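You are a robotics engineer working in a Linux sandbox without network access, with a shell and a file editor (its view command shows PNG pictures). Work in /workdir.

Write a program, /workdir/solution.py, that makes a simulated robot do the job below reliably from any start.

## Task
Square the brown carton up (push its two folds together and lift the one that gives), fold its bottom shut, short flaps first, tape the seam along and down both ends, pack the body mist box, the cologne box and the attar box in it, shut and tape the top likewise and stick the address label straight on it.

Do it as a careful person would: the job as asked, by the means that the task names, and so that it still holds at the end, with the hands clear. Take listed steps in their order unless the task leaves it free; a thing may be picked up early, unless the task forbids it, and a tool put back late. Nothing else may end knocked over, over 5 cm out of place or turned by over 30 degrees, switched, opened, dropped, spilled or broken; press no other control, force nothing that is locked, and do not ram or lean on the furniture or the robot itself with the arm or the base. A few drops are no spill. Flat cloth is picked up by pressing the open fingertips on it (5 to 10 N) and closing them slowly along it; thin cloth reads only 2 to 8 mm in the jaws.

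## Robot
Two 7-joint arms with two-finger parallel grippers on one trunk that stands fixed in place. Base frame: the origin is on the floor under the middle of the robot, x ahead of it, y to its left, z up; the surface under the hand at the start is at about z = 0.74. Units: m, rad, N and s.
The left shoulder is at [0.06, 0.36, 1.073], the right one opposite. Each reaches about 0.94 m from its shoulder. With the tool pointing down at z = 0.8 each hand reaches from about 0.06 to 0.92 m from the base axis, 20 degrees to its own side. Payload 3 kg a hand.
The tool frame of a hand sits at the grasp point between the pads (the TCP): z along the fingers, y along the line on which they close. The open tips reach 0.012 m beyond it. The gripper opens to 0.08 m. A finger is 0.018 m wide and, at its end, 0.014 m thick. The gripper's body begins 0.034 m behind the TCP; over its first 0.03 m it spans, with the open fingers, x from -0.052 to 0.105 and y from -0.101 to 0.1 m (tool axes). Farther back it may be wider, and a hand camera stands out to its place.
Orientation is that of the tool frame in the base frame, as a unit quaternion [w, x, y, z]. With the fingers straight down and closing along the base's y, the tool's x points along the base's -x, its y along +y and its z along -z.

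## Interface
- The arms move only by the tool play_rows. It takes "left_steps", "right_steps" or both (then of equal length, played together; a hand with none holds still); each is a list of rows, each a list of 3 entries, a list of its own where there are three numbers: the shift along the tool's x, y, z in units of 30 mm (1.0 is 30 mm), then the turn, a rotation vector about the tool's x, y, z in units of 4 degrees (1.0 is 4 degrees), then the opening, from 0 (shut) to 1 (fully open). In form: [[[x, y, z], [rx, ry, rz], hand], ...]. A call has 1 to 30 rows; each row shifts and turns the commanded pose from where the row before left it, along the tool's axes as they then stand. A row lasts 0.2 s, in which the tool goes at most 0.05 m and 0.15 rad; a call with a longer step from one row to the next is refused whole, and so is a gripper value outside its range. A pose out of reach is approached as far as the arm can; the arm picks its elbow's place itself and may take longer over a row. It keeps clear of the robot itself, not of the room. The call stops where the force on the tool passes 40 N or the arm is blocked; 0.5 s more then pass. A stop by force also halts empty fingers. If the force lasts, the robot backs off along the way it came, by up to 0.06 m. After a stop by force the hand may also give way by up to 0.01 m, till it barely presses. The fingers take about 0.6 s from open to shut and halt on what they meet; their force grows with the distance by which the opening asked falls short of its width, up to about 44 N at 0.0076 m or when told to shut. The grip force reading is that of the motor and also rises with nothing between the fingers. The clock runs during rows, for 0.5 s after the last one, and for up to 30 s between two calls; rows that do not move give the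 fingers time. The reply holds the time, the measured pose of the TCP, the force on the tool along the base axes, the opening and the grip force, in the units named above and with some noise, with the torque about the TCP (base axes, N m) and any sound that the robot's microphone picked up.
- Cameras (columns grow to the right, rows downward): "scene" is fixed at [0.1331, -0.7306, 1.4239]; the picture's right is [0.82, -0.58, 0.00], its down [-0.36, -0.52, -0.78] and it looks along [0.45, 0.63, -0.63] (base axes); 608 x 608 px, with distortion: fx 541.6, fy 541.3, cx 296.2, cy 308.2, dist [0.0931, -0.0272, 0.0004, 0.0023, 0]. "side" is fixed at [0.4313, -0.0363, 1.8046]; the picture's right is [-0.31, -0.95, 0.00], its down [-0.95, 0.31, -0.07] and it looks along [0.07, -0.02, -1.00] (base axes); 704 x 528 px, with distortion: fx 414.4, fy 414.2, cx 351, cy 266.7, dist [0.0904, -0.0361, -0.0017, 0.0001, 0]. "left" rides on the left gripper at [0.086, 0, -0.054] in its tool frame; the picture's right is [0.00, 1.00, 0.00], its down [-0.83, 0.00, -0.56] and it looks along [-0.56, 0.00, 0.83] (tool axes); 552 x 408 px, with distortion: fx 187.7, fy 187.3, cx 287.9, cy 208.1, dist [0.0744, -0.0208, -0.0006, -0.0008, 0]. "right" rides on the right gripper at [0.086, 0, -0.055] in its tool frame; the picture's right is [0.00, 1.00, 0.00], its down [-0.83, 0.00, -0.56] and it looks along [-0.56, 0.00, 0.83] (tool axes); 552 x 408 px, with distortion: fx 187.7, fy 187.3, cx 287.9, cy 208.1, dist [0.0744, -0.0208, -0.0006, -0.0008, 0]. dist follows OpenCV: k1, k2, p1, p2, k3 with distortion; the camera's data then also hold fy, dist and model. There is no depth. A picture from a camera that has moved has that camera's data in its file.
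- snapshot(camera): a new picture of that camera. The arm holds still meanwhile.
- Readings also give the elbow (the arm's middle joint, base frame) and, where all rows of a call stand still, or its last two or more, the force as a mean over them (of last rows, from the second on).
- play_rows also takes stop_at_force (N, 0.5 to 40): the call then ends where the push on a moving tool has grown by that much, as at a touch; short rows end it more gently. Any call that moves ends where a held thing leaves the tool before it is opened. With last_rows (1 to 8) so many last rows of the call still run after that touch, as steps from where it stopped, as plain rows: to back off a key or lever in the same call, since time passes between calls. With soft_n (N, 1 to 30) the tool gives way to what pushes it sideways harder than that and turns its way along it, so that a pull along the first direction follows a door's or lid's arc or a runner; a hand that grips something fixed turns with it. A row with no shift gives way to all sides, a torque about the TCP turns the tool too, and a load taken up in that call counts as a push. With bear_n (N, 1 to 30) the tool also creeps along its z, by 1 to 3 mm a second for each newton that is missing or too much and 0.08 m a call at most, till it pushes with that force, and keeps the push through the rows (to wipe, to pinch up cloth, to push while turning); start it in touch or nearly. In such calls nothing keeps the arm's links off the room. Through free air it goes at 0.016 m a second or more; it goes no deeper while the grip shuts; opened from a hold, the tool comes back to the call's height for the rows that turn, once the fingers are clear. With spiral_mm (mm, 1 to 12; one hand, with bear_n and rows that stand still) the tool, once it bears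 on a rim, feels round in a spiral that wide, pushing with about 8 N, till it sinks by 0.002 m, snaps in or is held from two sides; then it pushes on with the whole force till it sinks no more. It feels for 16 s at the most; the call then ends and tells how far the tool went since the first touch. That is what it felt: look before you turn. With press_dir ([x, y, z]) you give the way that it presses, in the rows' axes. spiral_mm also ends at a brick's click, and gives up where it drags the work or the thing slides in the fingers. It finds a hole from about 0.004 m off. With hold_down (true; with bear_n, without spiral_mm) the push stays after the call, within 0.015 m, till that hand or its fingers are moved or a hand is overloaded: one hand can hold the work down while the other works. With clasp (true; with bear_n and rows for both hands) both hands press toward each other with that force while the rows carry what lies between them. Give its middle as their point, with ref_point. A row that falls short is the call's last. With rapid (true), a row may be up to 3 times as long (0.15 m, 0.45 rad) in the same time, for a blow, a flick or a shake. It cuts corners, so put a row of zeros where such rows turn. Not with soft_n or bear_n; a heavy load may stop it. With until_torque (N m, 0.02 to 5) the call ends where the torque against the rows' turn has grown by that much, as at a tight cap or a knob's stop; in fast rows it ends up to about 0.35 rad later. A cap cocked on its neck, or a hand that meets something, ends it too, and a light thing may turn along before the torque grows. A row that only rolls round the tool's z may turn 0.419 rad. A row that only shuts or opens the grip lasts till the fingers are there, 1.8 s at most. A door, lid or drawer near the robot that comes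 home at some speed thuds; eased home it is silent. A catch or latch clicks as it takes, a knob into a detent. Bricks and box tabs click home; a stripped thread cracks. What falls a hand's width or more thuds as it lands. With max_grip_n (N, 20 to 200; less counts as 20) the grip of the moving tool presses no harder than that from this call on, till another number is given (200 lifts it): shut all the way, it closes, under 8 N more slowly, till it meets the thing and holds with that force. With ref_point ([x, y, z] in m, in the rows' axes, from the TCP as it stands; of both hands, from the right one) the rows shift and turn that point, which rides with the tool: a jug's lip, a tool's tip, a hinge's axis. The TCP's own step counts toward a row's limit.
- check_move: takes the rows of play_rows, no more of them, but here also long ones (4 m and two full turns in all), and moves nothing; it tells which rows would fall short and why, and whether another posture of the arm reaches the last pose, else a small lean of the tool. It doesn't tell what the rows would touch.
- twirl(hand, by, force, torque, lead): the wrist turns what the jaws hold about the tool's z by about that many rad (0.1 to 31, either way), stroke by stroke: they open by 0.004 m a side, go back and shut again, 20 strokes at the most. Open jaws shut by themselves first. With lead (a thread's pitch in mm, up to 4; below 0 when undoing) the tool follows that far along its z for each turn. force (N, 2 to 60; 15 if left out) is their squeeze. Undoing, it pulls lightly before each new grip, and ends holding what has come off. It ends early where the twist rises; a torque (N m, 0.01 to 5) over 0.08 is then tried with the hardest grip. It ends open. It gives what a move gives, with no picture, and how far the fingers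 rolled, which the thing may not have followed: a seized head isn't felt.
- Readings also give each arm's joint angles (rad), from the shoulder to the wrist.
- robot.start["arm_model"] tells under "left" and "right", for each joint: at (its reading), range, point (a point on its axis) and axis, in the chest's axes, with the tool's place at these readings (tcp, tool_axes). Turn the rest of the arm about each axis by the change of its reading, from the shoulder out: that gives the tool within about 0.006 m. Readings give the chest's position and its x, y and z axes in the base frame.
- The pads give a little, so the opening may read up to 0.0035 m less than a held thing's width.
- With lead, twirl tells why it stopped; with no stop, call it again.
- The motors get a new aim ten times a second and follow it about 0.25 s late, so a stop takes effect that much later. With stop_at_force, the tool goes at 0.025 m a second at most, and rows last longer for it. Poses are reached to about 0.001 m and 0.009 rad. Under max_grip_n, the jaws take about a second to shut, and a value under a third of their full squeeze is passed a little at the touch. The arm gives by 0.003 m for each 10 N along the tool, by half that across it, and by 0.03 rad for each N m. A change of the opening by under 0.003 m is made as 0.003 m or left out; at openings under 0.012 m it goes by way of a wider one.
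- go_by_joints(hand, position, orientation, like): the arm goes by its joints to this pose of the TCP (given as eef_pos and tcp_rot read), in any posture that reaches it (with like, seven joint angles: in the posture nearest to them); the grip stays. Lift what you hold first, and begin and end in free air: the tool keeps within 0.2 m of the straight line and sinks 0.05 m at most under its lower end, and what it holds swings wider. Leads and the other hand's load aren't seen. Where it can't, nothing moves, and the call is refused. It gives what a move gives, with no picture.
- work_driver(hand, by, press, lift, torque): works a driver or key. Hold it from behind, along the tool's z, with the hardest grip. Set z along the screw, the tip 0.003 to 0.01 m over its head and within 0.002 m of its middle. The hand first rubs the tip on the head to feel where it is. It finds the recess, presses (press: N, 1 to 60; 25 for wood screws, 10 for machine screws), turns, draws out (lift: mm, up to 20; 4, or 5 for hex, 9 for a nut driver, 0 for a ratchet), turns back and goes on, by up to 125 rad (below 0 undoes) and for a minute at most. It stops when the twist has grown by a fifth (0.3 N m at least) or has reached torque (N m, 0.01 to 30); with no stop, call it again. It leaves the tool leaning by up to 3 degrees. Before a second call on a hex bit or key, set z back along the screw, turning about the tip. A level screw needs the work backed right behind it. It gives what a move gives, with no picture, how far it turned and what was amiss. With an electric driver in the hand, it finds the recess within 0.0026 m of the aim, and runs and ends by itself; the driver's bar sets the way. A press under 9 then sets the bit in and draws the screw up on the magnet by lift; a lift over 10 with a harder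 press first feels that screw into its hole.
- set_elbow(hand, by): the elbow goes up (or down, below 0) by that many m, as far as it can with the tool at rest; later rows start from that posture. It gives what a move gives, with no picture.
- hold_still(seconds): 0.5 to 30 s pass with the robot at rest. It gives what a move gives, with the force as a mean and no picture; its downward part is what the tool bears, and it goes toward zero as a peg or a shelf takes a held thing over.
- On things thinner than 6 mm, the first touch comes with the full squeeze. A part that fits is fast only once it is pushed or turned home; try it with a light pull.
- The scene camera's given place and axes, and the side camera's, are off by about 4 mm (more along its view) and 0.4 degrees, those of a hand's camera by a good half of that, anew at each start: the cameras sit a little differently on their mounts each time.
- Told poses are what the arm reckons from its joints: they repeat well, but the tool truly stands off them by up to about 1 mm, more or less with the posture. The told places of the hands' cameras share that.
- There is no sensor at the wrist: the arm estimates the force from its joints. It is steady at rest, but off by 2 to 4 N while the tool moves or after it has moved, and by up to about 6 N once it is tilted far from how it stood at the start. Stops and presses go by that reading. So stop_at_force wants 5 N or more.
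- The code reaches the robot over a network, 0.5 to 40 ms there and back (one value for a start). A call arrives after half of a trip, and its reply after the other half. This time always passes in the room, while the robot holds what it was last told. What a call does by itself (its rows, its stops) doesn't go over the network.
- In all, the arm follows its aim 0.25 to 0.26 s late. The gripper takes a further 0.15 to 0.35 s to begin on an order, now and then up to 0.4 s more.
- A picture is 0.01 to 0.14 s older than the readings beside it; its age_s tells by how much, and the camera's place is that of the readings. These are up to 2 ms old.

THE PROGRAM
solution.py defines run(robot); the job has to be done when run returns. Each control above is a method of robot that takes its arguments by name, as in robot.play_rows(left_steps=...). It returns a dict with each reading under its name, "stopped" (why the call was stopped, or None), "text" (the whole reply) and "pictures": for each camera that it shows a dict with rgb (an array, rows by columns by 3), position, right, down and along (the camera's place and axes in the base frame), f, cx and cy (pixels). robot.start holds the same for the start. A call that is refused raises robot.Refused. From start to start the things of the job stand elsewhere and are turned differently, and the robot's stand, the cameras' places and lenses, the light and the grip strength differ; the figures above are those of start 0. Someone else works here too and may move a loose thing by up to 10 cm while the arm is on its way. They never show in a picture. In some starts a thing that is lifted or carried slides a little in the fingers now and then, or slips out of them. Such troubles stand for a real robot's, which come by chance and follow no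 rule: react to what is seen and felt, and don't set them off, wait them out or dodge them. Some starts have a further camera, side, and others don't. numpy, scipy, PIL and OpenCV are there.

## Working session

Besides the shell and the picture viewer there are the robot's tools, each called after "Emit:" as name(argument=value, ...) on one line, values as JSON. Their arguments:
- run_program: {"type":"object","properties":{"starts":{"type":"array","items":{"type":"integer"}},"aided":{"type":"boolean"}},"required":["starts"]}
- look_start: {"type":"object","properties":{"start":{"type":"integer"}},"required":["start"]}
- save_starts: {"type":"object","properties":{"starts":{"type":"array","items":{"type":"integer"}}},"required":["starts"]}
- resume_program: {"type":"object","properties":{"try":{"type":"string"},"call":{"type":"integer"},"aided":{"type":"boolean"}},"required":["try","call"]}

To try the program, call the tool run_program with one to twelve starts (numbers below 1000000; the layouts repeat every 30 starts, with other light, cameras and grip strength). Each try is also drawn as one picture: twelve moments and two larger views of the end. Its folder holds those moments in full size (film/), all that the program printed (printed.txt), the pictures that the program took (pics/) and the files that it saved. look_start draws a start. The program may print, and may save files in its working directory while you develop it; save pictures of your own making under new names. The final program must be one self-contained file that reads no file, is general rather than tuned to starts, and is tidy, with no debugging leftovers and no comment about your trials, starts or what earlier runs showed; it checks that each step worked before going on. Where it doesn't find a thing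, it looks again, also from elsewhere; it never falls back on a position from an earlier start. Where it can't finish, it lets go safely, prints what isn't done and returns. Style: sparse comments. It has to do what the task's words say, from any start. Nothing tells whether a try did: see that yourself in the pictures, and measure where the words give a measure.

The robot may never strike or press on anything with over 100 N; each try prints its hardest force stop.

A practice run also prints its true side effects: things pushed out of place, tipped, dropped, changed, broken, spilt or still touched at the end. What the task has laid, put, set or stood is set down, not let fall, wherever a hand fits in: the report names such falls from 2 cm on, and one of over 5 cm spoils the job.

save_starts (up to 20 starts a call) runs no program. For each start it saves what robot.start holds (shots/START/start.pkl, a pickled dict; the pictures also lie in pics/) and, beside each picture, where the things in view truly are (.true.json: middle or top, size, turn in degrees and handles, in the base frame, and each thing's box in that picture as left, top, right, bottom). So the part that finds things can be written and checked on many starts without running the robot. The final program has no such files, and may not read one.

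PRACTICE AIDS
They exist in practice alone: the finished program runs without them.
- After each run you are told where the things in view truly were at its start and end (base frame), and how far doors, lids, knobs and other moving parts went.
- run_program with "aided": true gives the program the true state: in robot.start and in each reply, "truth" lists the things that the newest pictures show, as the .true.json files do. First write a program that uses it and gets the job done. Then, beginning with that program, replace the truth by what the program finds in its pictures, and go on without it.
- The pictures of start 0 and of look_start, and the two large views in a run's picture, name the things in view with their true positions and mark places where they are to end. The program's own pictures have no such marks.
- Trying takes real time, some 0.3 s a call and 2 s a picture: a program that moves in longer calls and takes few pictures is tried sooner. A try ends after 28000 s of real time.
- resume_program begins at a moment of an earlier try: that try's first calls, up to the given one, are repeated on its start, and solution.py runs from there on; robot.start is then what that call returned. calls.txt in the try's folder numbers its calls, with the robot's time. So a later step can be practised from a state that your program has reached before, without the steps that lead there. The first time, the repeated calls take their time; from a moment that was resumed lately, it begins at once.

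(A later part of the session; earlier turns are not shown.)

View /workdir/runs/085_start143/film.png

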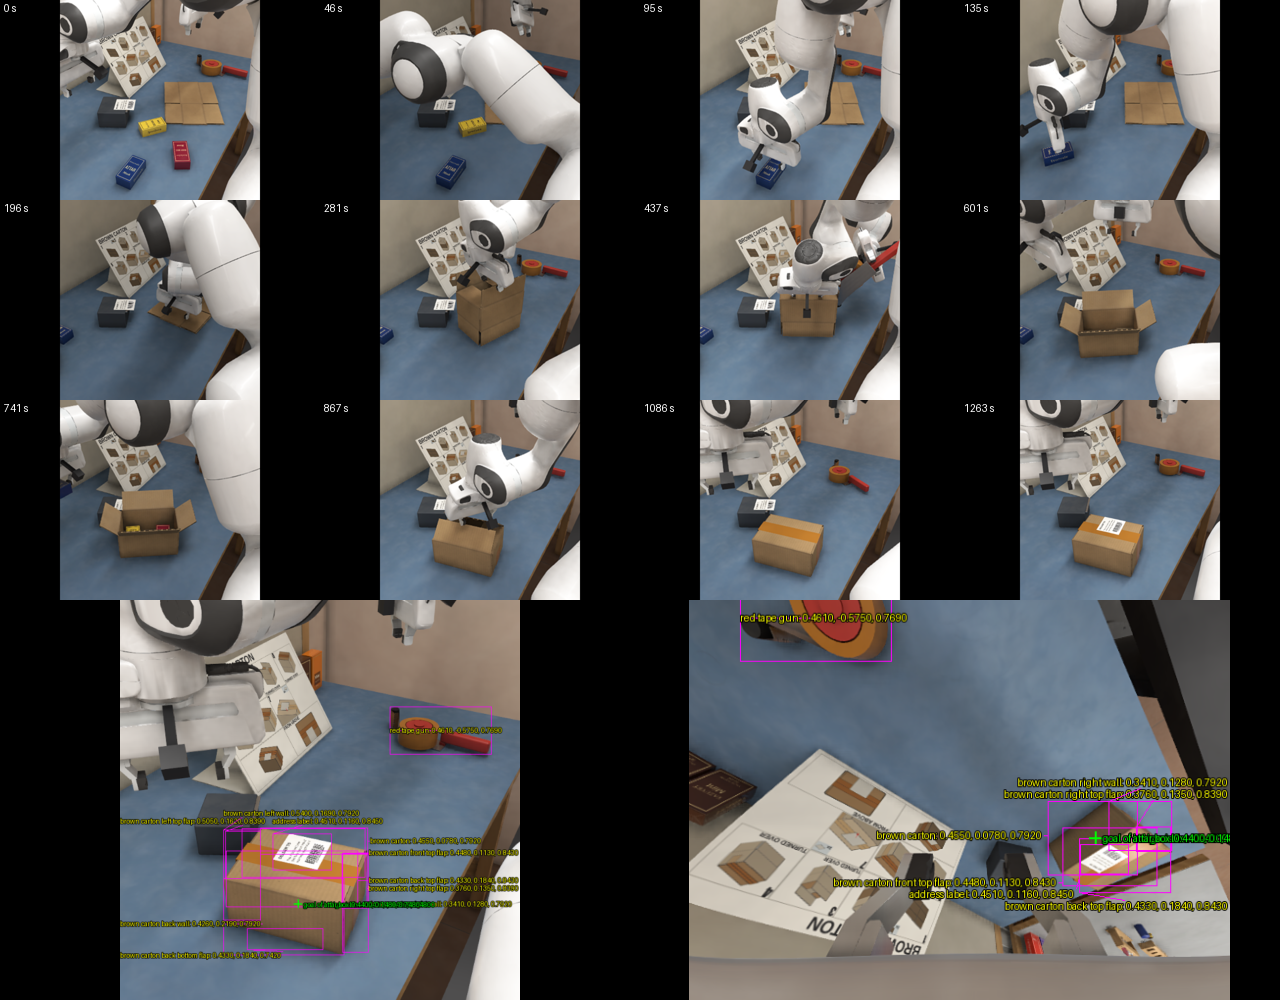

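```bash
cd /workdir; sed -n 1,167p src/h_scene.py; sed -n 217,330p src/h_scene.py
```

```text
# ---------------------------------------------------------------- the scene

class Scene:
    """Where the things are, as the hand cameras last saw them."""

    def __init__(self, arms):
        self.arms = arms
        self.places, self.mounts = {}, {}
        self.near, self.left, self.top = XS[0], YS[-1], None
        self.carton, self.skew, self.flaps = None, 0.0, np.zeros(4)

    def shoot(self, *hands):
        pictures = []
        for hand in hands:
            data = self.arms.robot.snapshot(camera=hand)["pictures"][hand]
            picture = Picture(data, self.arms.measured(hand), self.arms.width(hand))
            if len(self.mounts.setdefault(hand, [])) < 3 and self.arms.width(hand) > 0.0795:
                self.mounts[hand] += mount_errors(picture)
            pictures.append(picture.correct(np.median(self.mounts[hand] or [0 * X], 0)))
        return pictures

    def look_from(self, level=HIGH, **views):
        views = {hand: self.arms.chains[hand].within_reach([t])[0] for hand, t in views.items()}
        close = all(np.less(gap(t, self.arms.aim[hand]), (0.03, 0.5)).all() for hand, t in views.items())
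        self.arms.reach(**views, level=0 if close else level, grip=0.08)
        return self.shoot(*views)

    def see_table(self, pictures):
        bare = ndimage.binary_opening(plan_view(pictures, "table", 0) > 0.4, iterations=2)
        parts, count = ndimage.label(bare)
        if not count:
            raise Failed("the table was not found")
        bare = parts == np.bincount(parts[bare]).argmax()
        self.near = np.percentile(XS[bare.argmax(0)[bare.any(0)]], 30)
        self.left = np.percentile(YS[::-1][bare[:, ::-1].argmax(1)[bare.any(1)]], 60)
        self.top = cv2.fillConvexPoly(np.uint8(bare), cv2.convexHull(cv2.findNonZero(np.uint8(bare))), 1) > 0

    def see(self, name, pictures, within=9.0):
        """Searches for a thing within that distance of where it was, and measures it. True if it is there."""
        allowed = (XS[:, None] > self.near) & (YS < self.left) & (self.top | (name in ("label", "leaflet")))
        if name in self.places:
            allowed &= near_to(self.places[name], within)
        if name in BOXES and GUN in self.places:
            allowed &= ~near_to(self.places[GUN] @ shift(-0.04), 0.2)
        if name in BOXES and self.carton is not None:
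            faces = standing(self.carton[2, 3])(*self.carton[:2, 3], yaw_of(self.carton), self.skew, *self.flaps)
            pictures = [picture.blank(rims(faces)) for picture in pictures]
        place, quality = lying_thing(name, pictures, allowed)
        if name == GUN and name in self.places and len(pictures) > 1:
            place, quality = fallen_gun(pictures, allowed & (YS < 0.35), place)
        if quality < 0.35:
            return False
        self.places[name] = place
        if name == "label":
            self.places["feeder"] = place
        return True

    def still_there(self, name, hand):
        place = self.places[name]
        colour, faces = LOOKS[name][2], faces_of(name, place[2, 3])

        def slid(x, y, yaw):
            return apply(shift(x, y) @ turn(Z, yaw, place[:3, 3]) @ place, faces)

        (x, y, yaw), quality = fit([(p, colour, slid) for p in self.shoot(hand)], (0, 0, 0), (0.01, 0.01, 10))
        return quality > 0.3 and math.hypot(x, y) < 0.008 and abs(yaw) < 6

    def between_hands(self, flat):
        """Whether each hand, low over its fold, sees card where the flat carton's end should be."""
        ends = [apply(flat, grid(end * vec(0.1, 0.125, 0.15), np.linspace(-0.108, 0.108, 5), [0.01]))
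                for end in (-1, 1)]
        sights = [picture.shows("card", points) for picture, points in zip(self.shoot(*HANDS), ends)]
        return all(has.sum() > 0.85 * clear.sum() for has, clear in sights)

    def gun_sits_right(self):
        """Whether the handle still fills the right camera's view as far as it should."""
        back = HANDLE + grid(np.linspace(-0.042, 0.015, 10), (-0.005, 0, 0.005), [0.013])
        has, clear = self.shoot(R)[0].shows("red", apply(self.arms.measured(R) @ inv(GUN_GRIP), back))
        return has.sum() > 0.9 * clear.sum()

    def survey(self, names, hands=HANDS):
        """Looks over the table from one place after another until all these things are found."""
        pictures, missing = [], list(names)
        for k, (x, *sides) in enumerate(((0.42, 0.2, -0.36), (0.56, 0.36, -0.56), (0.62, 0.1, -0.25), (0.4, 0, -0.65))):
            ahead = max(0.1, self.near + 0.3 - x)
            pictures += self.look_from(**{h: viewing((x, y, 1.2), (x + ahead, 0.85 * y, TABLE), X)
                                          for h, y in zip(HANDS, sides) if h in hands})
            if not self.places:
                self.see_table(pictures)
            if k > (2 if GUN in missing and GUN in self.places else 0):
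                missing = [name for name in missing if not self.see(name, pictures)]
                if not set(missing) - {"leaflet"}:
                    return
        raise Failed("not found: " + ", ".join(missing))

    def see_carton(self, pictures):
        rim = self.carton[2, 3]
        sightings = [(p, "card", standing(rim)) for p in pictures]
        yaw = yaw_of(self.carton)
        found = spot(pictures, plain_patches("card", OUTER, 0, rim - TABLE),
                     yaw + np.arange(-40, 41, 8), near_to(self.carton, 0.15))
        guesses = [(*guess, self.skew, *self.flaps) for guess in ((*self.carton[:2, 3], yaw), found[0])]
        (x, y, yaw, skew, *flaps), quality = best_fit(sightings, guesses, (0.008, 0.008, 4, 4, 12, 12, 12, 12))
        if quality > 0.5:
            self.carton, self.skew, self.flaps = flat_pose(x, y, rim, yaw), skew, vec(*flaps)
        return quality > 0.5

    def measure_carton(self, hands=HANDS):
        """Looks at the standing carton from its sides."""
        pictures = []
        for ahead, aside, height in (0.08, 0.27, 0.4), (0.2, 0.2, 0.4), (0.1, 0.3, 0.5):
            middle = vec(*self.carton[:2, 3], TABLE + 0.06)
            x, aside = np.clip(middle[0] + ahead, 0.45, 0.68), aside + 0.05 * (len(hands) == 1)
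            eyes = {h: vec(x, middle[1] + SIDE[h] * aside, TABLE + height) for h in hands}
            views = {h: viewing(eye, middle + Z * 0.08, middle - eye + Z * height) for h, eye in eyes.items()}
            pictures += self.look_from(**views)
            if len(pictures) > 1 and self.see_carton(pictures):
                return
        raise Failed("the carton does not stand as it should")

    def is_taped(self):
        """Looks from both ends whether the tape's line is everywhere more orange than the card beside it."""
        pictures = []
        for hand, out in zip(HANDS, (-X, X)):
            frames = vec(*(self.carton @ turn(Z, yaw, out * 0.1) @ tips_at(out * 0.13 + Z * height, out, tilt)
                           for height, tilt, yaw in grid((0.035, 0.07), (10, -10), (0, 30, -30))))
            scores = self.rate(frames, [{hand: (pose(), hand_shape(0.08))}], blocks=self.blocks())
            self.arms.rest(*HANDS)
            pictures += self.look_from(**{hand: frames[np.minimum(scores, 0.7).argmax()]})
        line = [(along, 0, SHUT) for along in np.linspace(-0.09, 0.09, 10)]
        line += [(end * OUTER[0], 0, z) for end in (-1, 1) for z in (-0.008, -0.026)]
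        points = apply(self.carton, vec(*line)[:, None] + np.outer((-0.04, -0.008, 0, 0.008, 0.04), Y))
        warmth = vec(*(p.warmth(points) for p in pictures))
        contrast = np.median(warmth[..., 1:4], -1) - warmth[..., ::4].mean(-1)
        # The tape may glare in one of the two views.
        return min(*contrast[:, :10].max(0), *contrast[0, 10:12], *contrast[1, 12:]) > 0.1

    def is_packed(self, name):
        inside = grid(np.linspace(-0.09, 0.09, 19), np.linspace(-0.06, 0.06, 13), [TABLE - UPRIGHT + 0.04])
        for aside in 0, -0.06:
            pictures = self.look_from(left=self.carton @ viewing((aside, aside - 0.04, 0.27), (0, 0, 0), Y))
            if share(pictures, BOXES[name], apply(self.carton, inside)).mean() > 0.05:
                return True
        return False

    def see_label(self, frame):
        """Looks down on the carton. How the label lies in the given frame, or None if it is not there."""
        picture, = self.look_from(TABLE + 0.3, left=self.carton @ viewing((0, -0.08, 0.26), (0, 0.03, 0), Y))
        if share([picture], "white", apply(frame, grid(*np.outer(LABEL, np.linspace(-0.8, 0.8, 7))))).mean() < 0.4:
            return None
        sighting = picture, "white", lambda x, y, yaw: apply(frame @ flat_pose(x, y, 0, yaw), [rectangle(LABEL, 0)])
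        (x, y, yaw), quality = fit([sighting], (0, 0, 0), (0.01, 0.01, 10))
        return flat_pose(x, y, 0, yaw) if quality > 0.45 else pose()

    def blocks(self, *without):
        return [(place @ middle, half) for name, place in self.places.items() if name not in without
                for middle, half in BULK.get(name, [])] + ARM_BASES

    def on_table(self, points):
        inner = ndimage.binary_erosion(self.top & (XS[:, None] > self.near) & (YS < self.left), iterations=13)
        return ndimage.map_coordinates(inner, np.transpose((points - vec(XS[0], YS[0])) / CELL), order=0)

    def around(self, *names):
        return self.blocks(*names) + ([] if self.carton is None else carton_blocks(self.carton, self.flaps))

        frames = vec(*(flat_pose(x, y, TABLE, yaw) for x, y in spots[self.on_table(spots)]
                       for yaw in range(0, 360, 45)))
        frames = frames[self.arms.chains[L].postures(above(frames @ grip, 0.2))[1] > 0.1]
        scores = vec(*(min(clearance(room, [(t @ shift(z=BOX[2]), BOX)]), clearance(moved(t, BOX_SHAPE), blocks))
                       for t in frames))
        best = np.argsort(-scores)[:max(100, np.sum(scores > 0.025))]
        frames, scores = frames[best], (scores[best] - 0.01) / 0.025
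        again = np.max([self.rate(frames @ g, AT_BOX, blocks=self.blocks(name, "flat carton") + later)
                        for g in PACKING_GRIPS], 0)
        scores = np.min([scores, again, self.rate(frames @ grip, AT_BOX, blocks=blocks)], 0)
        far_left = frames[:, 1, 3] + 0.3 * frames[:, 0, 3]
        return frames[np.argmax(np.interp(scores, (-1, 0.5, 0.9), (-6, 0, 0.2)) + far_left)]


def faces_of(name, z):
    """A thing's outline. A box on its narrow side or on end is placed so high that its top is where it would be."""
    if name not in BOXES:
        return LOOKS[name][3]
    upward = np.abs(2 * (BOX - BOX[2]) + TABLE - z).argmin()
    return cuboid(vec(*np.delete(BOX, upward), 0), TABLE - z, 2 * BOX[2])


def lying_thing(name, pictures, allowed):
    """Where a thing lies and how well that fits."""
    patches, yaws, colour, _ = LOOKS[name]
    guess, score = spot(pictures, patches, yaws, allowed)
    if score < (0.25 if name in BOXES else 0.6):
        return None, 0

    def measure(z):
        guesses = [guess + Z * by for by in ((0, -45, 45, 90) if name in BOXES else (0,))]
        sightings = [(p, colour, lying(faces_of(name, z), z)) for p in pictures]
        (x, y, yaw), quality = best_fit(sightings, guesses, (0.01, 0.01, 10))
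        return flat_pose(x, y, z, yaw), quality

    found = measure(TABLE)
    if name in BOXES and found[1] < 0.7:
        tipped = max(map(measure, TABLE + 2 * (BOX[:2] - BOX[2])), key=lambda find: find[1])
        if tipped[1] > max(0.6, found[1] + 0.2):
            return tipped
    return found


def gun_likeness(pictures, guess):
    """A measure, for poses near the guess, of how well each part of the gun shows its colour where it is not hidden."""
    points, parts = np.vstack(GUN_PARTS), np.repeat(range(4), list(map(len, GUN_PARTS)))
    fronts = []
    for picture in pictures:
        order = np.linalg.norm(apply(guess, points) - picture.at, axis=1).argsort()
        cells = picture.project(apply(guess, points[order])) // 3 @ (1, 9999)
        fronts.append(order[np.unique(cells, return_index=True)[1][::2]])
    parts = parts[np.hstack(fronts)]

    def likeness(place):
        (red, clear), (card, _), (table, _) = np.concatenate(
            [[picture.shows(colour, apply(place, points[front])) for colour in ("red", "card", "table")]
             for picture, front in zip(pictures, fronts)], 2)
        right = np.bincount(parts, np.choose(parts, (red, red, card, clear - table - red)))
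        return np.average(right / (np.bincount(parts, clear) + 5), weights=np.bincount(parts) ** 0.5)

    return likeness


def fallen_gun(pictures, allowed, flat):
    """The gun's pose on any side, flat or propped up: its handle is measured, and the rest is tried round that."""
    guesses = []

    def middle(x, y, yaw, z, pitch):
        return flat_pose(x, y, TABLE + z, yaw) @ turn(Y, pitch)

    def handle(half, *values):
        return apply(middle(*values), cuboid(vec(half, 0.011, 0), -0.012, 0.012))

    def likeness(place):
        return gun_likeness(pictures, place)(place)

    def refined(place):
        for size in 2, 2, 1, 1, 0.5:
            measure = gun_likeness(pictures, place)
            for axis in (X, Y, Z) * 2:
                for step in pose(axis * 0.003 * size), turn(axis, size * (2 + 4 * axis[0]), HANDLE):
                    place = max(place, place @ step, place @ inv(step), key=measure)
        return place

    for height, pitch in (0.025, 0), (0.045, -22), (0.05, 0), (0.075, 20), (0.12, 28), (0.165, 50):
        patches = [("red", weight / 3, height - x * sin(pitch),
                    (patch(-0.021, 0.021, -0.01, 0.01) + (x, y)) * (cos(pitch), 1))
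                   for x in (-0.043, 0, 0.043) for y, weight in ((0, 1), (0.028, -0.5), (-0.028, -0.5))]
        guess, score = spot(pictures, patches, range(-180, 180, 6), ndimage.binary_dilation(allowed, iterations=20))
        (half, *values), _ = fit([(p, "red", handle) for p in pictures], (0.06, *guess, height, pitch),
                                 (0.01, 0.01, 0.01, 10, 0.01, 5))
        for yaw, roll in grid((0, 180), range(0, 360, 90)):
            place = middle(*values) @ turn(Z, yaw) @ turn(X, roll) @ pose(X * (0.0646 - half) - HANDLE)
            if score > 0.4 and allowed[near_to(place @ pose(HUB), 0.02)].any():
                guesses.append(place)
    finds = [(place, likeness(place) - 0.1) for place in map(refined, sorted(guesses, key=likeness)[-4:])]
    return max([(flat, 0 if flat is None else likeness(flat) - 0.05), *finds], key=lambda find: find[1])


def near_to(place, radius):
    return np.hypot(XS[:, None] - place[0, 3], YS - place[1, 3]) < radius


def detours(start, frames):
    return vec(*(d + 0.1 * a for d, a in (gap(start, frame) for frame in frames)))


def carton_blocks(carton, flaps):
    spread = FLAP * np.sin(np.radians(np.maximum(0, np.negative(flaps)))).reshape(2, 2).max(1)
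    half = (FLAP if min(flaps) < 75 else 0.015) / 2
    tops = [(carton @ shift(z=half), OUTER + (*spread * part, half)) for part in (vec(1, 0.3), vec(0.3, 1))]
    return [(carton @ shift(z=-0.1), OUTER + Z * 0.1), *tops]
```

```bash
cd /workdir; python3 - <<'E'
import json,glob
for f in sorted(glob.glob('runs/085_start140/pics/*.json'))[20:]:
    d=json.load(open(f)); print(f.split('/')[-1][:-5],[round(v,2) for v in d['position']],round(d['along'][2],2),end=' | ')
E
```

```text
098_right [0.42, -0.54, 0.83] -0.64 | 119_left [0.54, 0.25, 1.14] -0.68 | 120_right [0.54, -0.29, 1.14] -0.68 | 131_left [0.54, 0.25, 1.14] -0.68 | 132_right [0.54, -0.29, 1.14] -0.68 | 134_left [0.54, 0.25, 1.14] -0.68 | 135_right [0.54, -0.29, 1.14] -0.68 | 146_left [0.54, 0.25, 1.14] -0.68 | 147_right [0.54, -0.29, 1.14] -0.68 | 167_left [0.54, 0.25, 1.14] -0.68 | 168_right [0.54, -0.29, 1.14] -0.68 | 180_right [0.54, -0.34, 1.14] -0.62 | 182_right [0.66, -0.27, 1.14] -0.63 | 186_right [0.39, -0.69, 0.96] -0.83 | 189_right [0.39, -0.69, 0.87] -0.83 | 197_right [0.72, 0.06, 1.23] -0.53 | 246_left [0.66, 0.09, 0.99] -0.72 | 252_right [0.27, -0.13, 0.99] -0.72 | 256_right [0.39, -0.69, 0.96] -0.83 | 260_left [0.54, 0.25, 1.14] -0.68 | 261_right [0.54, -0.29, 1.14] -0.68 | 282_left [0.56, 0.34, 1.14] -0.68 | 283_right [0.56, -0.2, 1.14] -0.68 | 294_left [0.6, 0.34, 1.14] -0.68 | 295_right [0.6, -0.2, 1.14] -0.68 | 310_left [0.6, 0.34, 1.14] -0.68 | 311_right [0.6, -0.2, 1.14] -0.68 | 315_left [0.82, 0.44, 0.97] -0.83 | 318_left [0.82, 0.43, 0.88] -0.83 | 333_left [0.5, 0.1, 1.11] -0.99 | 337_left [0.73, 0.38, 0.97] -0.83 | 340_left [0.73, 0.38, 0.88] -0.83 | 355_left [0.5, 0.1, 1.11] -0.99 | 359_left [0.34, 0.23, 0.97] -0.83 | 363_left [0.52, 0.4, 0.88] -0.83 | 378_left [0.5, 0.1, 1.11] -0.99 |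 381_left [0.6, 0.34, 1.14] -0.68 | 382_right [0.6, -0.2, 1.14] -0.68 | 391_left [0.6, 0.34, 1.14] -0.68 | 392_right [0.6, -0.2, 1.14] -0.68 | 400_left [0.6, 0.34, 1.14] -0.68 | 401_right [0.6, -0.2, 1.14] -0.68 | 403_left [0.6, 0.34, 1.14] -0.68 | 404_right [0.6, -0.2, 1.14] -0.68 | 414_left [0.58, 0.37, 1.14] -0.67 | 415_right [0.59, -0.17, 1.14] -0.68 | 431_left [0.58, 0.37, 1.14] -0.68 | 432_right [0.59, -0.17, 1.14] -0.68 | 445_right [0.59, -0.22, 1.14] -0.62 | 449_right [0.68, -0.15, 1.14] -0.65 | 452_right [0.39, -0.69, 0.96] -0.83 | 455_right [0.39, -0.69, 0.87] -0.83 | 462_right [0.77, 0.06, 1.16] -0.53 | 512_left [0.73, 0.12, 0.92] -0.71 | 519_right [0.28, 0.09, 0.92] -0.72 | 524_right [0.39, -0.7, 0.96] -0.83 | 528_left [0.59, 0.37, 1.14] -0.68 | 529_right [0.59, -0.17, 1.14] -0.68 | 533_left [0.5, 0.18, 1.1] -0.92 | 538_right [0.54, -0.17, 1.0] -0.83 | 552_left [0.5, 0.18, 1.1] -0.92 | 583_left [0.5, 0.18, 1.1] -0.92 | 
```

```bash
cd /workdir; cat > tools/ends.py <<'E'
# montage of tape checks (bottom L,R; top L,R) and last label look: ends.py out.png rundirs...
import json,glob,sys
from PIL import Image, ImageDraw
rows=[]
for r in sys.argv[2:]:
    P=[(f,json.load(open(f))) for f in sorted(glob.glob(r+'/pics/*.json'),key=lambda f:int(f.split('/')[-1].split('_')[0]))]
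    P=[(f,d) for f,d in P if 'left' in f or 'right' in f]
    n=lambda f:int(f.split('/')[-1].split('_')[0])
    low=lambda d: 0.9<d['position'][2]<1.06 and abs(d['along'][2]+0.83)>0.06
    pairs=[(a[0],b[0]) for a,b in zip(P,P[1:]) if 'left' in a[0] and 'right' in b[0] and low(a[1]) and low(b[1]) and 3<n(b[0])-n(a[0])<16]
    z=lambda p:json.load(open(p[0]))['position'][2]
    mid=n(P[-1][0])*0.68
    bot=[p for p in pairs if n(p[0])<mid][-1:]; top=[p for p in pairs if n(p[0])>=mid][-1:]
    fs=[f for p in bot+top for f in p]+[P[-1][0]]
    print(r,len(pairs),[n(f) for f in fs]); rows.append((r,fs))
W,H=260,190
im=Image.new('RGB',(W*5,H*len(rows)))
for j,(r,fs) in enumerate(rows):
    for i,f in enumerate(fs):
        p=Image.open(f[:-4]+'png'); w,h=p.size
        p=p.crop((w*.18,h*.12,w*.82,h*.76)) if i<4 else p.crop((w*.25,h*.25,w*.75,h*.75))
        im.paste(p.resize((W,H)),(i*W,j*H))
    ImageDraw.Draw(im).text((3,j*H+3),r[-3:],fill='yellow')
im.save(sys.argv[1])
E
python3 tools/ends.py tmp/a.png runs/085_start14[0-4]; python3 tools/ends.py tmp/b.png runs/085_start14[5-9]
```

```text
runs/085_start140 2 [246, 252, 512, 519, 583]
runs/085_start141 2 [251, 256, 520, 527, 594]
runs/085_start142 2 [253, 259, 517, 523, 588]
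runs/085_start143 2 [304, 309, 691, 697, 763]
runs/085_start144 2 [252, 258, 516, 523, 589]
runs/085_start145 2 [259, 265, 579, 586, 657]
runs/085_start146 2 [259, 265, 599, 605, 674]
runs/085_start147 2 [267, 273, 534, 541, 606]
runs/085_start148 2 [248, 254, 525, 532, 602]
runs/085_start149 2 [246, 252, 510, 516, 586]
```

View /workdir/tmp/a.png

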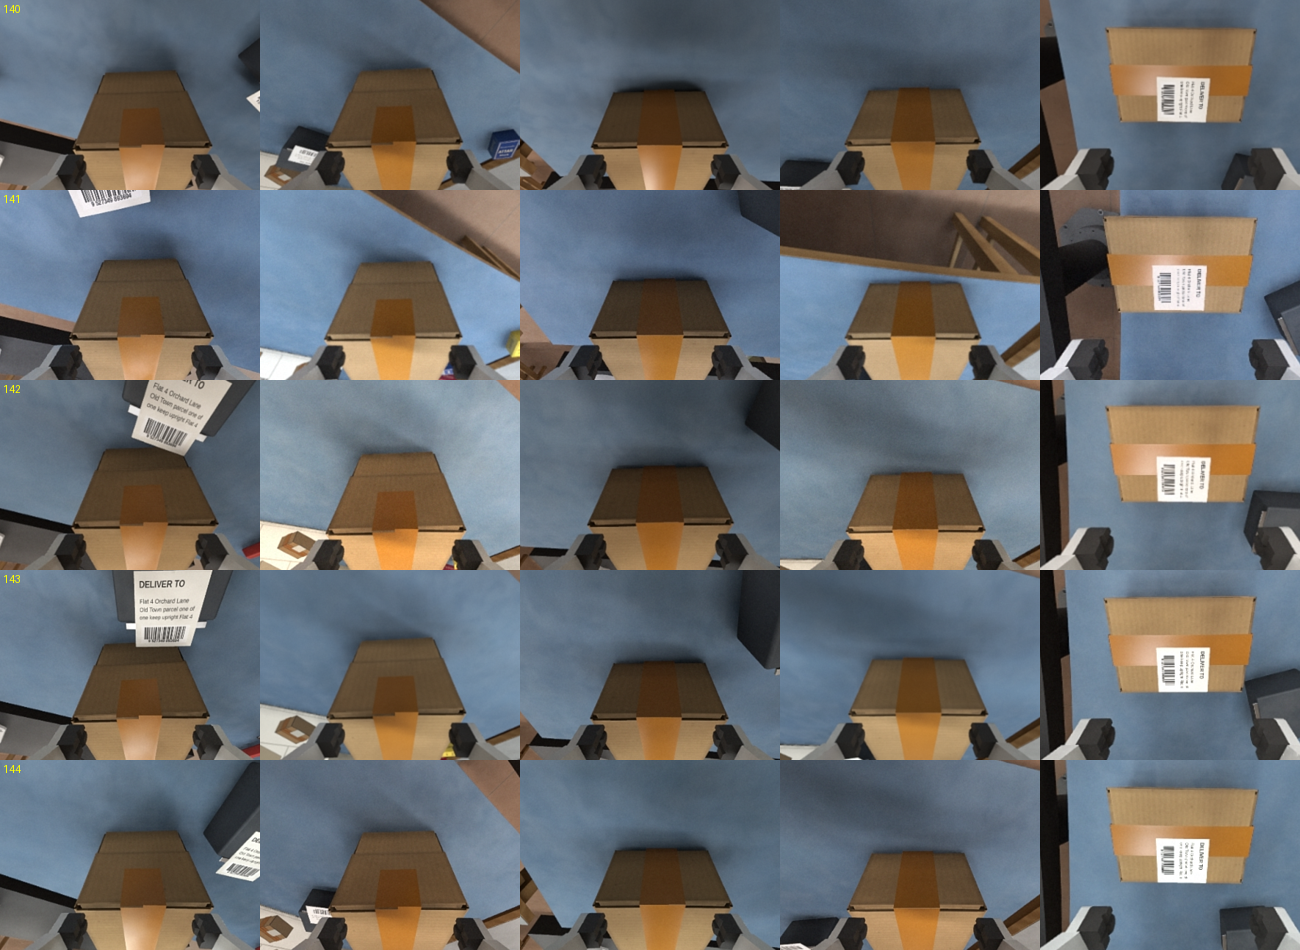

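View /workdir/tmp/b.png

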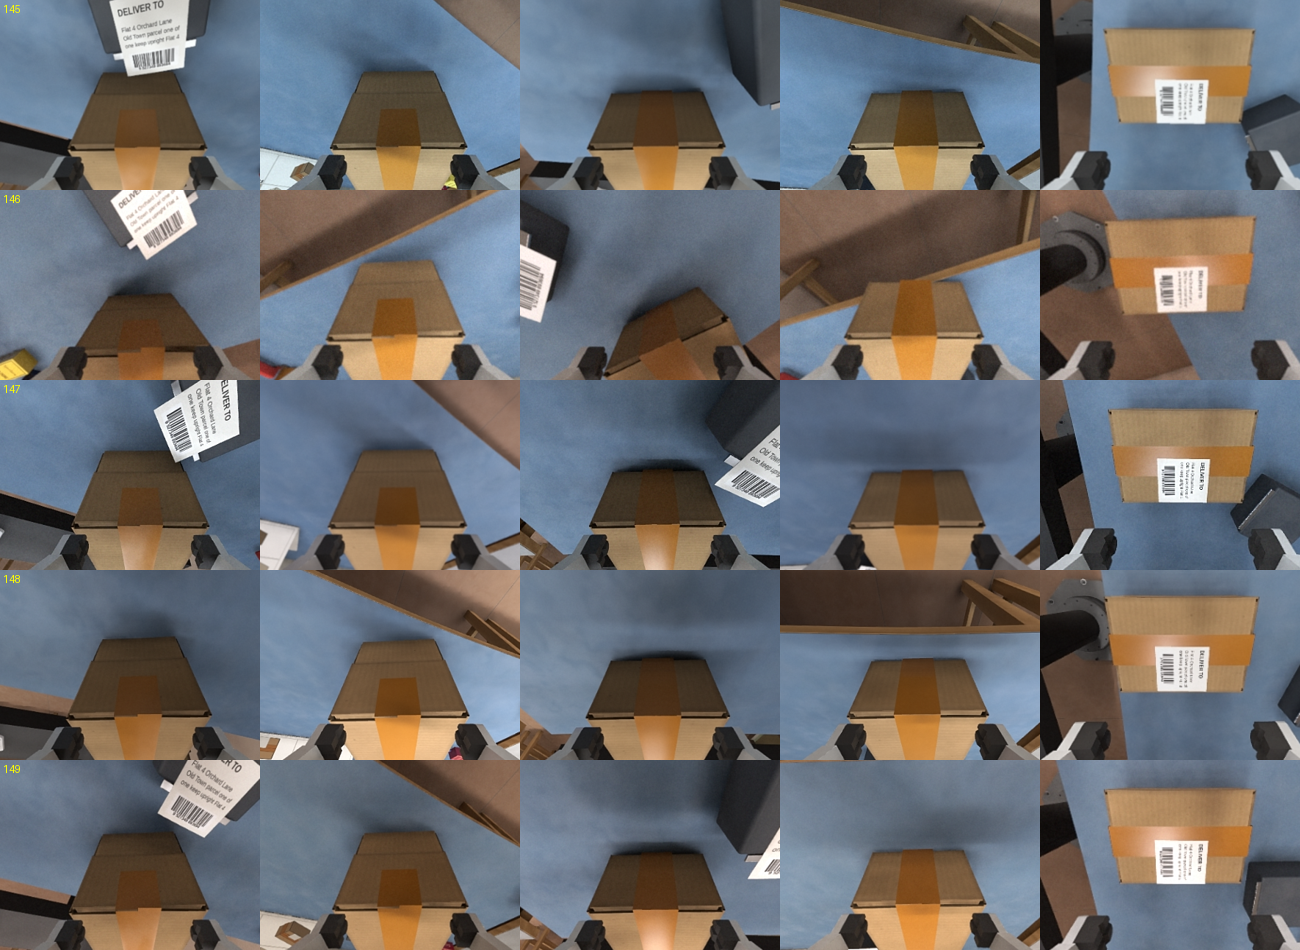

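Emit:
run_program(starts=[150,151,152,153,154,155,156,157,158,159])

```text
start 150: the program ran to its end; ended at 1220 s after 693 calls; force stops 0; side effects: cologne box was let fall 2 cm into its place; picture: runs/086_start150/film.png
truly, at the start (base frame, m): brown carton middle [0.498, -0.147, 0.742], turned -76.0 degrees; body mist box middle [0.406, 0.089, 0.758], turned -33.0 degrees; brown carton inside top [0.455, -0.158, 0.813], turned -76.0 degrees; cologne box middle [0.665, 0.143, 0.758], turned -73.0 degrees; attar box middle [0.525, 0.048, 0.758], turned 152.0 degrees; address label middle [0.636, -0.085, 0.815], turned -77.0 degrees; brown carton back wall middle [0.533, -0.283, 0.751], turned to 178.0 degrees (shut 90.0, open 0.0); brown carton back bottom flap middle [0.449, -0.304, 0.751], turned to 0.0 degrees (shut 90.0, open 0.0); brown carton right wall middle [0.54, -0.312, 0.744], turned to 2.0 degrees (shut 90.0, open 0.0); brown carton right bottom flap middle [0.46, -0.332, 0.744], turned to -0.0 degrees (shut 90.0, open 0.0); brown carton back top flap middle [0.616, -0.262, 0.751], turned to 0.0 degrees (shut 90.0, open 0.0); brown carton right top flap middle [0.62, -0.292, 0.744], turned to -0.0 degrees (shut 90.0, open 0.0); brown carton front bottom flap middle [0.415, -0.169, 0.742], turned to 0.0 degrees (shut 90.0, open 0.0); brown carton left wall middle [0.491, -0.118, 0.748], turned to 2.0 degrees (shut 90.0, open 0.0); brown carton left bottom flap middle [0.411, -0.138, 0.748], turned to 0.0 degrees (shut 90.0, open 0.0); brown carton front top flap middle [0.582, -0.126, 0.742], turned to 0.0 degrees (shut 90.0, open 0.0)
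truly, at the end (base frame, m): brown carton middle [0.514, 0.017, 0.792], turned -176.0 degrees; body mist box middle [0.454, 0.093, 0.765], turned 2.0 degrees; brown carton inside top [0.509, 0.089, 0.748], turned -176.0 degrees; cologne box middle [0.565, 0.093, 0.765], turned -171.0 degrees; attar box middle [0.506, 0.098, 0.761], turned 2.0 degrees; address label middle [0.636, -0.085, 0.815], turned -77.0 degrees; brown carton back top flap middle [0.507, 0.132, 0.865], turned to 53.0 degrees (shut 90.0, open 0.0); brown carton back wall middle [0.505, 0.161, 0.792], turned to 90.1 degrees (shut 90.0, open 0.0); brown carton right top flap middle [0.443, 0.085, 0.841], turned to 87.0 degrees (shut 90.0, open 0.0); red tape gun middle [0.472, -0.477, 0.769], turned 12.0 degrees; brown carton left top flap middle [0.575, 0.093, 0.841], turned to 87.0 degrees (shut 90.0, open 0.0); brown carton front top flap middle [0.512, 0.046, 0.865], turned to 53.0 degrees (shut 90.0, open 0.0); brown carton right wall middle [0.408, 0.083, 0.792], turned to 89.9 degrees (shut 90.0, open 0.0); brown carton left wall middle [0.611, 0.096, 0.792], turned to 89.9 degrees (shut 90.0, open 0.0); brown carton back bottom flap middle [0.507, 0.125, 0.742], turned to 90.0 degrees (shut 90.0, open 0.0); brown carton left bottom flap middle [0.575, 0.093, 0.745], turned to 89.7 degrees (shut 90.0, open 0.0)
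truly, parts that move: brown carton back wall turns from 90 (shut) to 0 (open) degrees: 178 at the start, 45 to 178 on the way, 90.1 at the end; brown carton back bottom flap turns from 90 (shut) to 0 (open) degrees: 0 at the start, 0 to 90.4 on the way, 90 at the end; brown carton right wall turns from 90 (shut) to 0 (open) degrees: 2 at the start, 2 to 135 on the way, 89.9 at the end; brown carton right bottom flap turns from 90 (shut) to 0 (open) degrees: -0 at the start, -0 to 156.4 on the way, 89.7 at the end; brown carton back top flap turns from 90 (shut) to 0 (open) degrees: 0 at the start, -78.3 to 90.3 on the way, 53 at the end; brown carton right top flap turns from 90 (shut) to 0 (open) degrees: -0 at the start, -98.3 to 140.7 on the way, 87 at the end; brown carton front bottom flap turns from 90 (shut) to 0 (open) degrees: 0 at the start, 0 to 90.4 on the way, 90 at the end; brown carton left wall turns from 90 (shut) to 0 (open) degrees: 2 at the start, 2 to 135 on the way, 89.9 at the end
Stopped: the tape gun has slid in the fingers. Not done: shutting and taping the top; sticking the label on.

start 151: the program ran to its end; ended at 1010 s after 556 calls; force stops 0; side effects: body mist box was let fall 2 cm into its place; cologne box was let fall 2 cm into its place; picture: runs/086_start151/film.png
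truly, at the start (base frame, m): brown carton middle [0.414, -0.254, 0.742], turned -35.0 degrees; body mist box middle [0.376, -0.015, 0.758], turned 167.0 degrees; brown carton inside top [0.388, -0.29, 0.813], turned -35.0 degrees; cologne box middle [0.503, -0.007, 0.758], turned 86.0 degrees; attar box middle [0.362, 0.161, 0.758], turned 63.0 degrees; address label middle [0.623, 0.015, 0.815], turned -113.0 degrees; label feeder middle [0.662, -0.003, 0.777], turned -113.0 degrees; brown carton back wall middle [0.529, -0.333, 0.751], turned to 178.0 degrees (shut 90.0, open 0.0); brown carton back bottom flap middle [0.479, -0.404, 0.751], turned to 0.0 degrees (shut 90.0, open 0.0); brown carton right bottom flap middle [0.506, -0.418, 0.744], turned to -0.0 degrees (shut 90.0, open 0.0); brown carton back top flap middle [0.578, -0.262, 0.751], turned to 0.0 degrees (shut 90.0, open 0.0); brown carton right top flap middle [0.6, -0.283, 0.744], turned to -0.0 degrees (shut 90.0, open 0.0); brown carton left top flap middle [0.436, -0.169, 0.748], turned to 0.0 degrees (shut 90.0, open 0.0); red tape gun middle [0.593, -0.63, 0.769], turned -15.0 degrees; brown carton front bottom flap middle [0.364, -0.325, 0.742], turned to 0.0 degrees (shut 90.0, open 0.0); brown carton front top flap middle [0.463, -0.183, 0.742], turned to 0.0 degrees (shut 90.0, open 0.0)
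truly, at the end (base frame, m): brown carton middle [0.477, 0.061, 0.792], turned -170.0 degrees; body mist box middle [0.412, 0.128, 0.765], turned 8.0 degrees; brown carton inside top [0.465, 0.132, 0.748], turned -170.0 degrees; cologne box middle [0.52, 0.144, 0.765], turned -167.0 degrees; attar box middle [0.464, 0.14, 0.761], turned 9.0 degrees; address label middle [0.471, 0.1, 0.845], turned -81.0 degrees; brown carton back top flap middle [0.459, 0.168, 0.843], turned to 90.3 degrees (shut 90.0, open 0.0); brown carton left top flap middle [0.531, 0.143, 0.839], turned to 89.9 degrees (shut 90.0, open 0.0); brown carton back wall middle [0.453, 0.203, 0.792], turned to 90.0 degrees (shut 90.0, open 0.0); brown carton right top flap middle [0.4, 0.121, 0.839], turned to 89.9 degrees (shut 90.0, open 0.0); brown carton front top flap middle [0.471, 0.096, 0.843], turned to 90.3 degrees (shut 90.0, open 0.0); brown carton left wall middle [0.566, 0.149, 0.792], turned to 90.0 degrees (shut 90.0, open 0.0); brown carton right wall middle [0.365, 0.115, 0.792], turned to 90.0 degrees (shut 90.0, open 0.0); brown carton back bottom flap middle [0.459, 0.168, 0.742], turned to 90.0 degrees (shut 90.0, open 0.0); brown carton left bottom flap middle [0.531, 0.143, 0.745], turned to 89.7 degrees (shut 90.0, open 0.0); brown carton front bottom flap middle [0.471, 0.096, 0.742], turned to 90.0 degrees (shut 90.0, open 0.0)
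truly, parts that move: brown carton back wall turns from 90 (shut) to 0 (open) degrees: 178 at the start, 45 to 178 on the way, 90 at the end; brown carton back bottom flap turns from 90 (shut) to 0 (open) degrees: 0 at the start, -1.4 to 90.3 on the way, 90 at the end; brown carton right bottom flap turns from 90 (shut) to 0 (open) degrees: -0 at the start, -0.1 to 158.1 on the way, 89.7 at the end; brown carton back top flap turns from 90 (shut) to 0 (open) degrees: 0 at the start, -80.3 to 90.3 on the way, 90.3 at the end; brown carton right top flap turns from 90 (shut) to 0 (open) degrees: -0 at the start, -97.8 to 140.8 on the way, 89.9 at the end; brown carton left top flap turns from 90 (shut) to 0 (open) degrees: 0 at the start, -97.5 to 140.8 on the way, 89.9 at the end; brown carton front bottom flap turns from 90 (shut) to 0 (open) degrees: 0 at the start, -1.5 to 90.4 on the way, 90 at the end; brown carton front top flap turns from 90 (shut) to 0 (open) degrees: 0 at the start, -77.2 to 90.4 on the way, 90.3 at the end

start 152: the program ran to its end; ended at 963 s after 533 calls; force stops 0; side effects: body mist box was let fall 2 cm into its place; cologne box was let fall 2 cm into its place; picture: runs/086_start152/film.png
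truly, at the start (base frame, m): brown carton middle [0.418, -0.192, 0.742], turned -108.0 degrees; body mist box middle [0.279, 0.058, 0.758], turned -126.0 degrees; brown carton inside top [0.376, -0.178, 0.813], turned -108.0 degrees; cologne box middle [0.482, 0.129, 0.758], turned -32.0 degrees; attar box middle [0.58, 0.123, 0.758], turned 5.0 degrees; address label middle [0.588, -0.01, 0.815], turned -90.0 degrees; brown carton left top flap middle [0.506, -0.189, 0.748], turned to 0.0 degrees (shut 90.0, open 0.0); brown carton front top flap middle [0.5, -0.219, 0.742], turned to 0.0 degrees (shut 90.0, open 0.0); label feeder middle [0.631, -0.01, 0.777], turned -90.0 degrees; brown carton left wall middle [0.427, -0.163, 0.748], turned to 2.0 degrees (shut 90.0, open 0.0); brown carton back top flap middle [0.458, -0.352, 0.751], turned to 0.0 degrees (shut 90.0, open 0.0); brown carton back wall middle [0.375, -0.325, 0.751], turned to 178.0 degrees (shut 90.0, open 0.0); brown carton right top flap middle [0.445, -0.379, 0.744], turned to -0.0 degrees (shut 90.0, open 0.0); brown carton left bottom flap middle [0.349, -0.138, 0.748], turned to 0.0 degrees (shut 90.0, open 0.0); brown carton right wall middle [0.366, -0.354, 0.744], turned to 2.0 degrees (shut 90.0, open 0.0); brown carton front bottom flap middle [0.336, -0.166, 0.742], turned to 0.0 degrees (shut 90.0, open 0.0)
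truly, at the end (base frame, m): brown carton middle [0.456, 0.079, 0.792], turned -168.0 degrees; body mist box middle [0.387, 0.146, 0.765], turned -171.0 degrees; brown carton inside top [0.442, 0.149, 0.748], turned -168.0 degrees; cologne box middle [0.496, 0.163, 0.765], turned 16.0 degrees; attar box middle [0.439, 0.158, 0.761], turned -169.0 degrees; address label middle [0.45, 0.12, 0.845], turned -79.0 degrees; brown carton back top flap middle [0.435, 0.185, 0.843], turned to 90.3 degrees (shut 90.0, open 0.0); brown carton left top flap middle [0.507, 0.163, 0.839], turned to 90.0 degrees (shut 90.0, open 0.0); brown carton back wall middle [0.427, 0.22, 0.792], turned to 90.0 degrees (shut 90.0, open 0.0); brown carton front top flap middle [0.449, 0.114, 0.843], turned to 90.3 degrees (shut 90.0, open 0.0); brown carton right top flap middle [0.377, 0.136, 0.839], turned to 90.0 degrees (shut 90.0, open 0.0); brown carton left wall middle [0.542, 0.17, 0.792], turned to 89.9 degrees (shut 90.0, open 0.0); brown carton back bottom flap middle [0.435, 0.185, 0.742], turned to 90.0 degrees (shut 90.0, open 0.0); brown carton right wall middle [0.342, 0.129, 0.792], turned to 89.9 degrees (shut 90.0, open 0.0); brown carton left bottom flap middle [0.507, 0.163, 0.745], turned to 89.7 degrees (shut 90.0, open 0.0); red tape gun middle [0.466, -0.558, 0.769], turned 8.0 degrees
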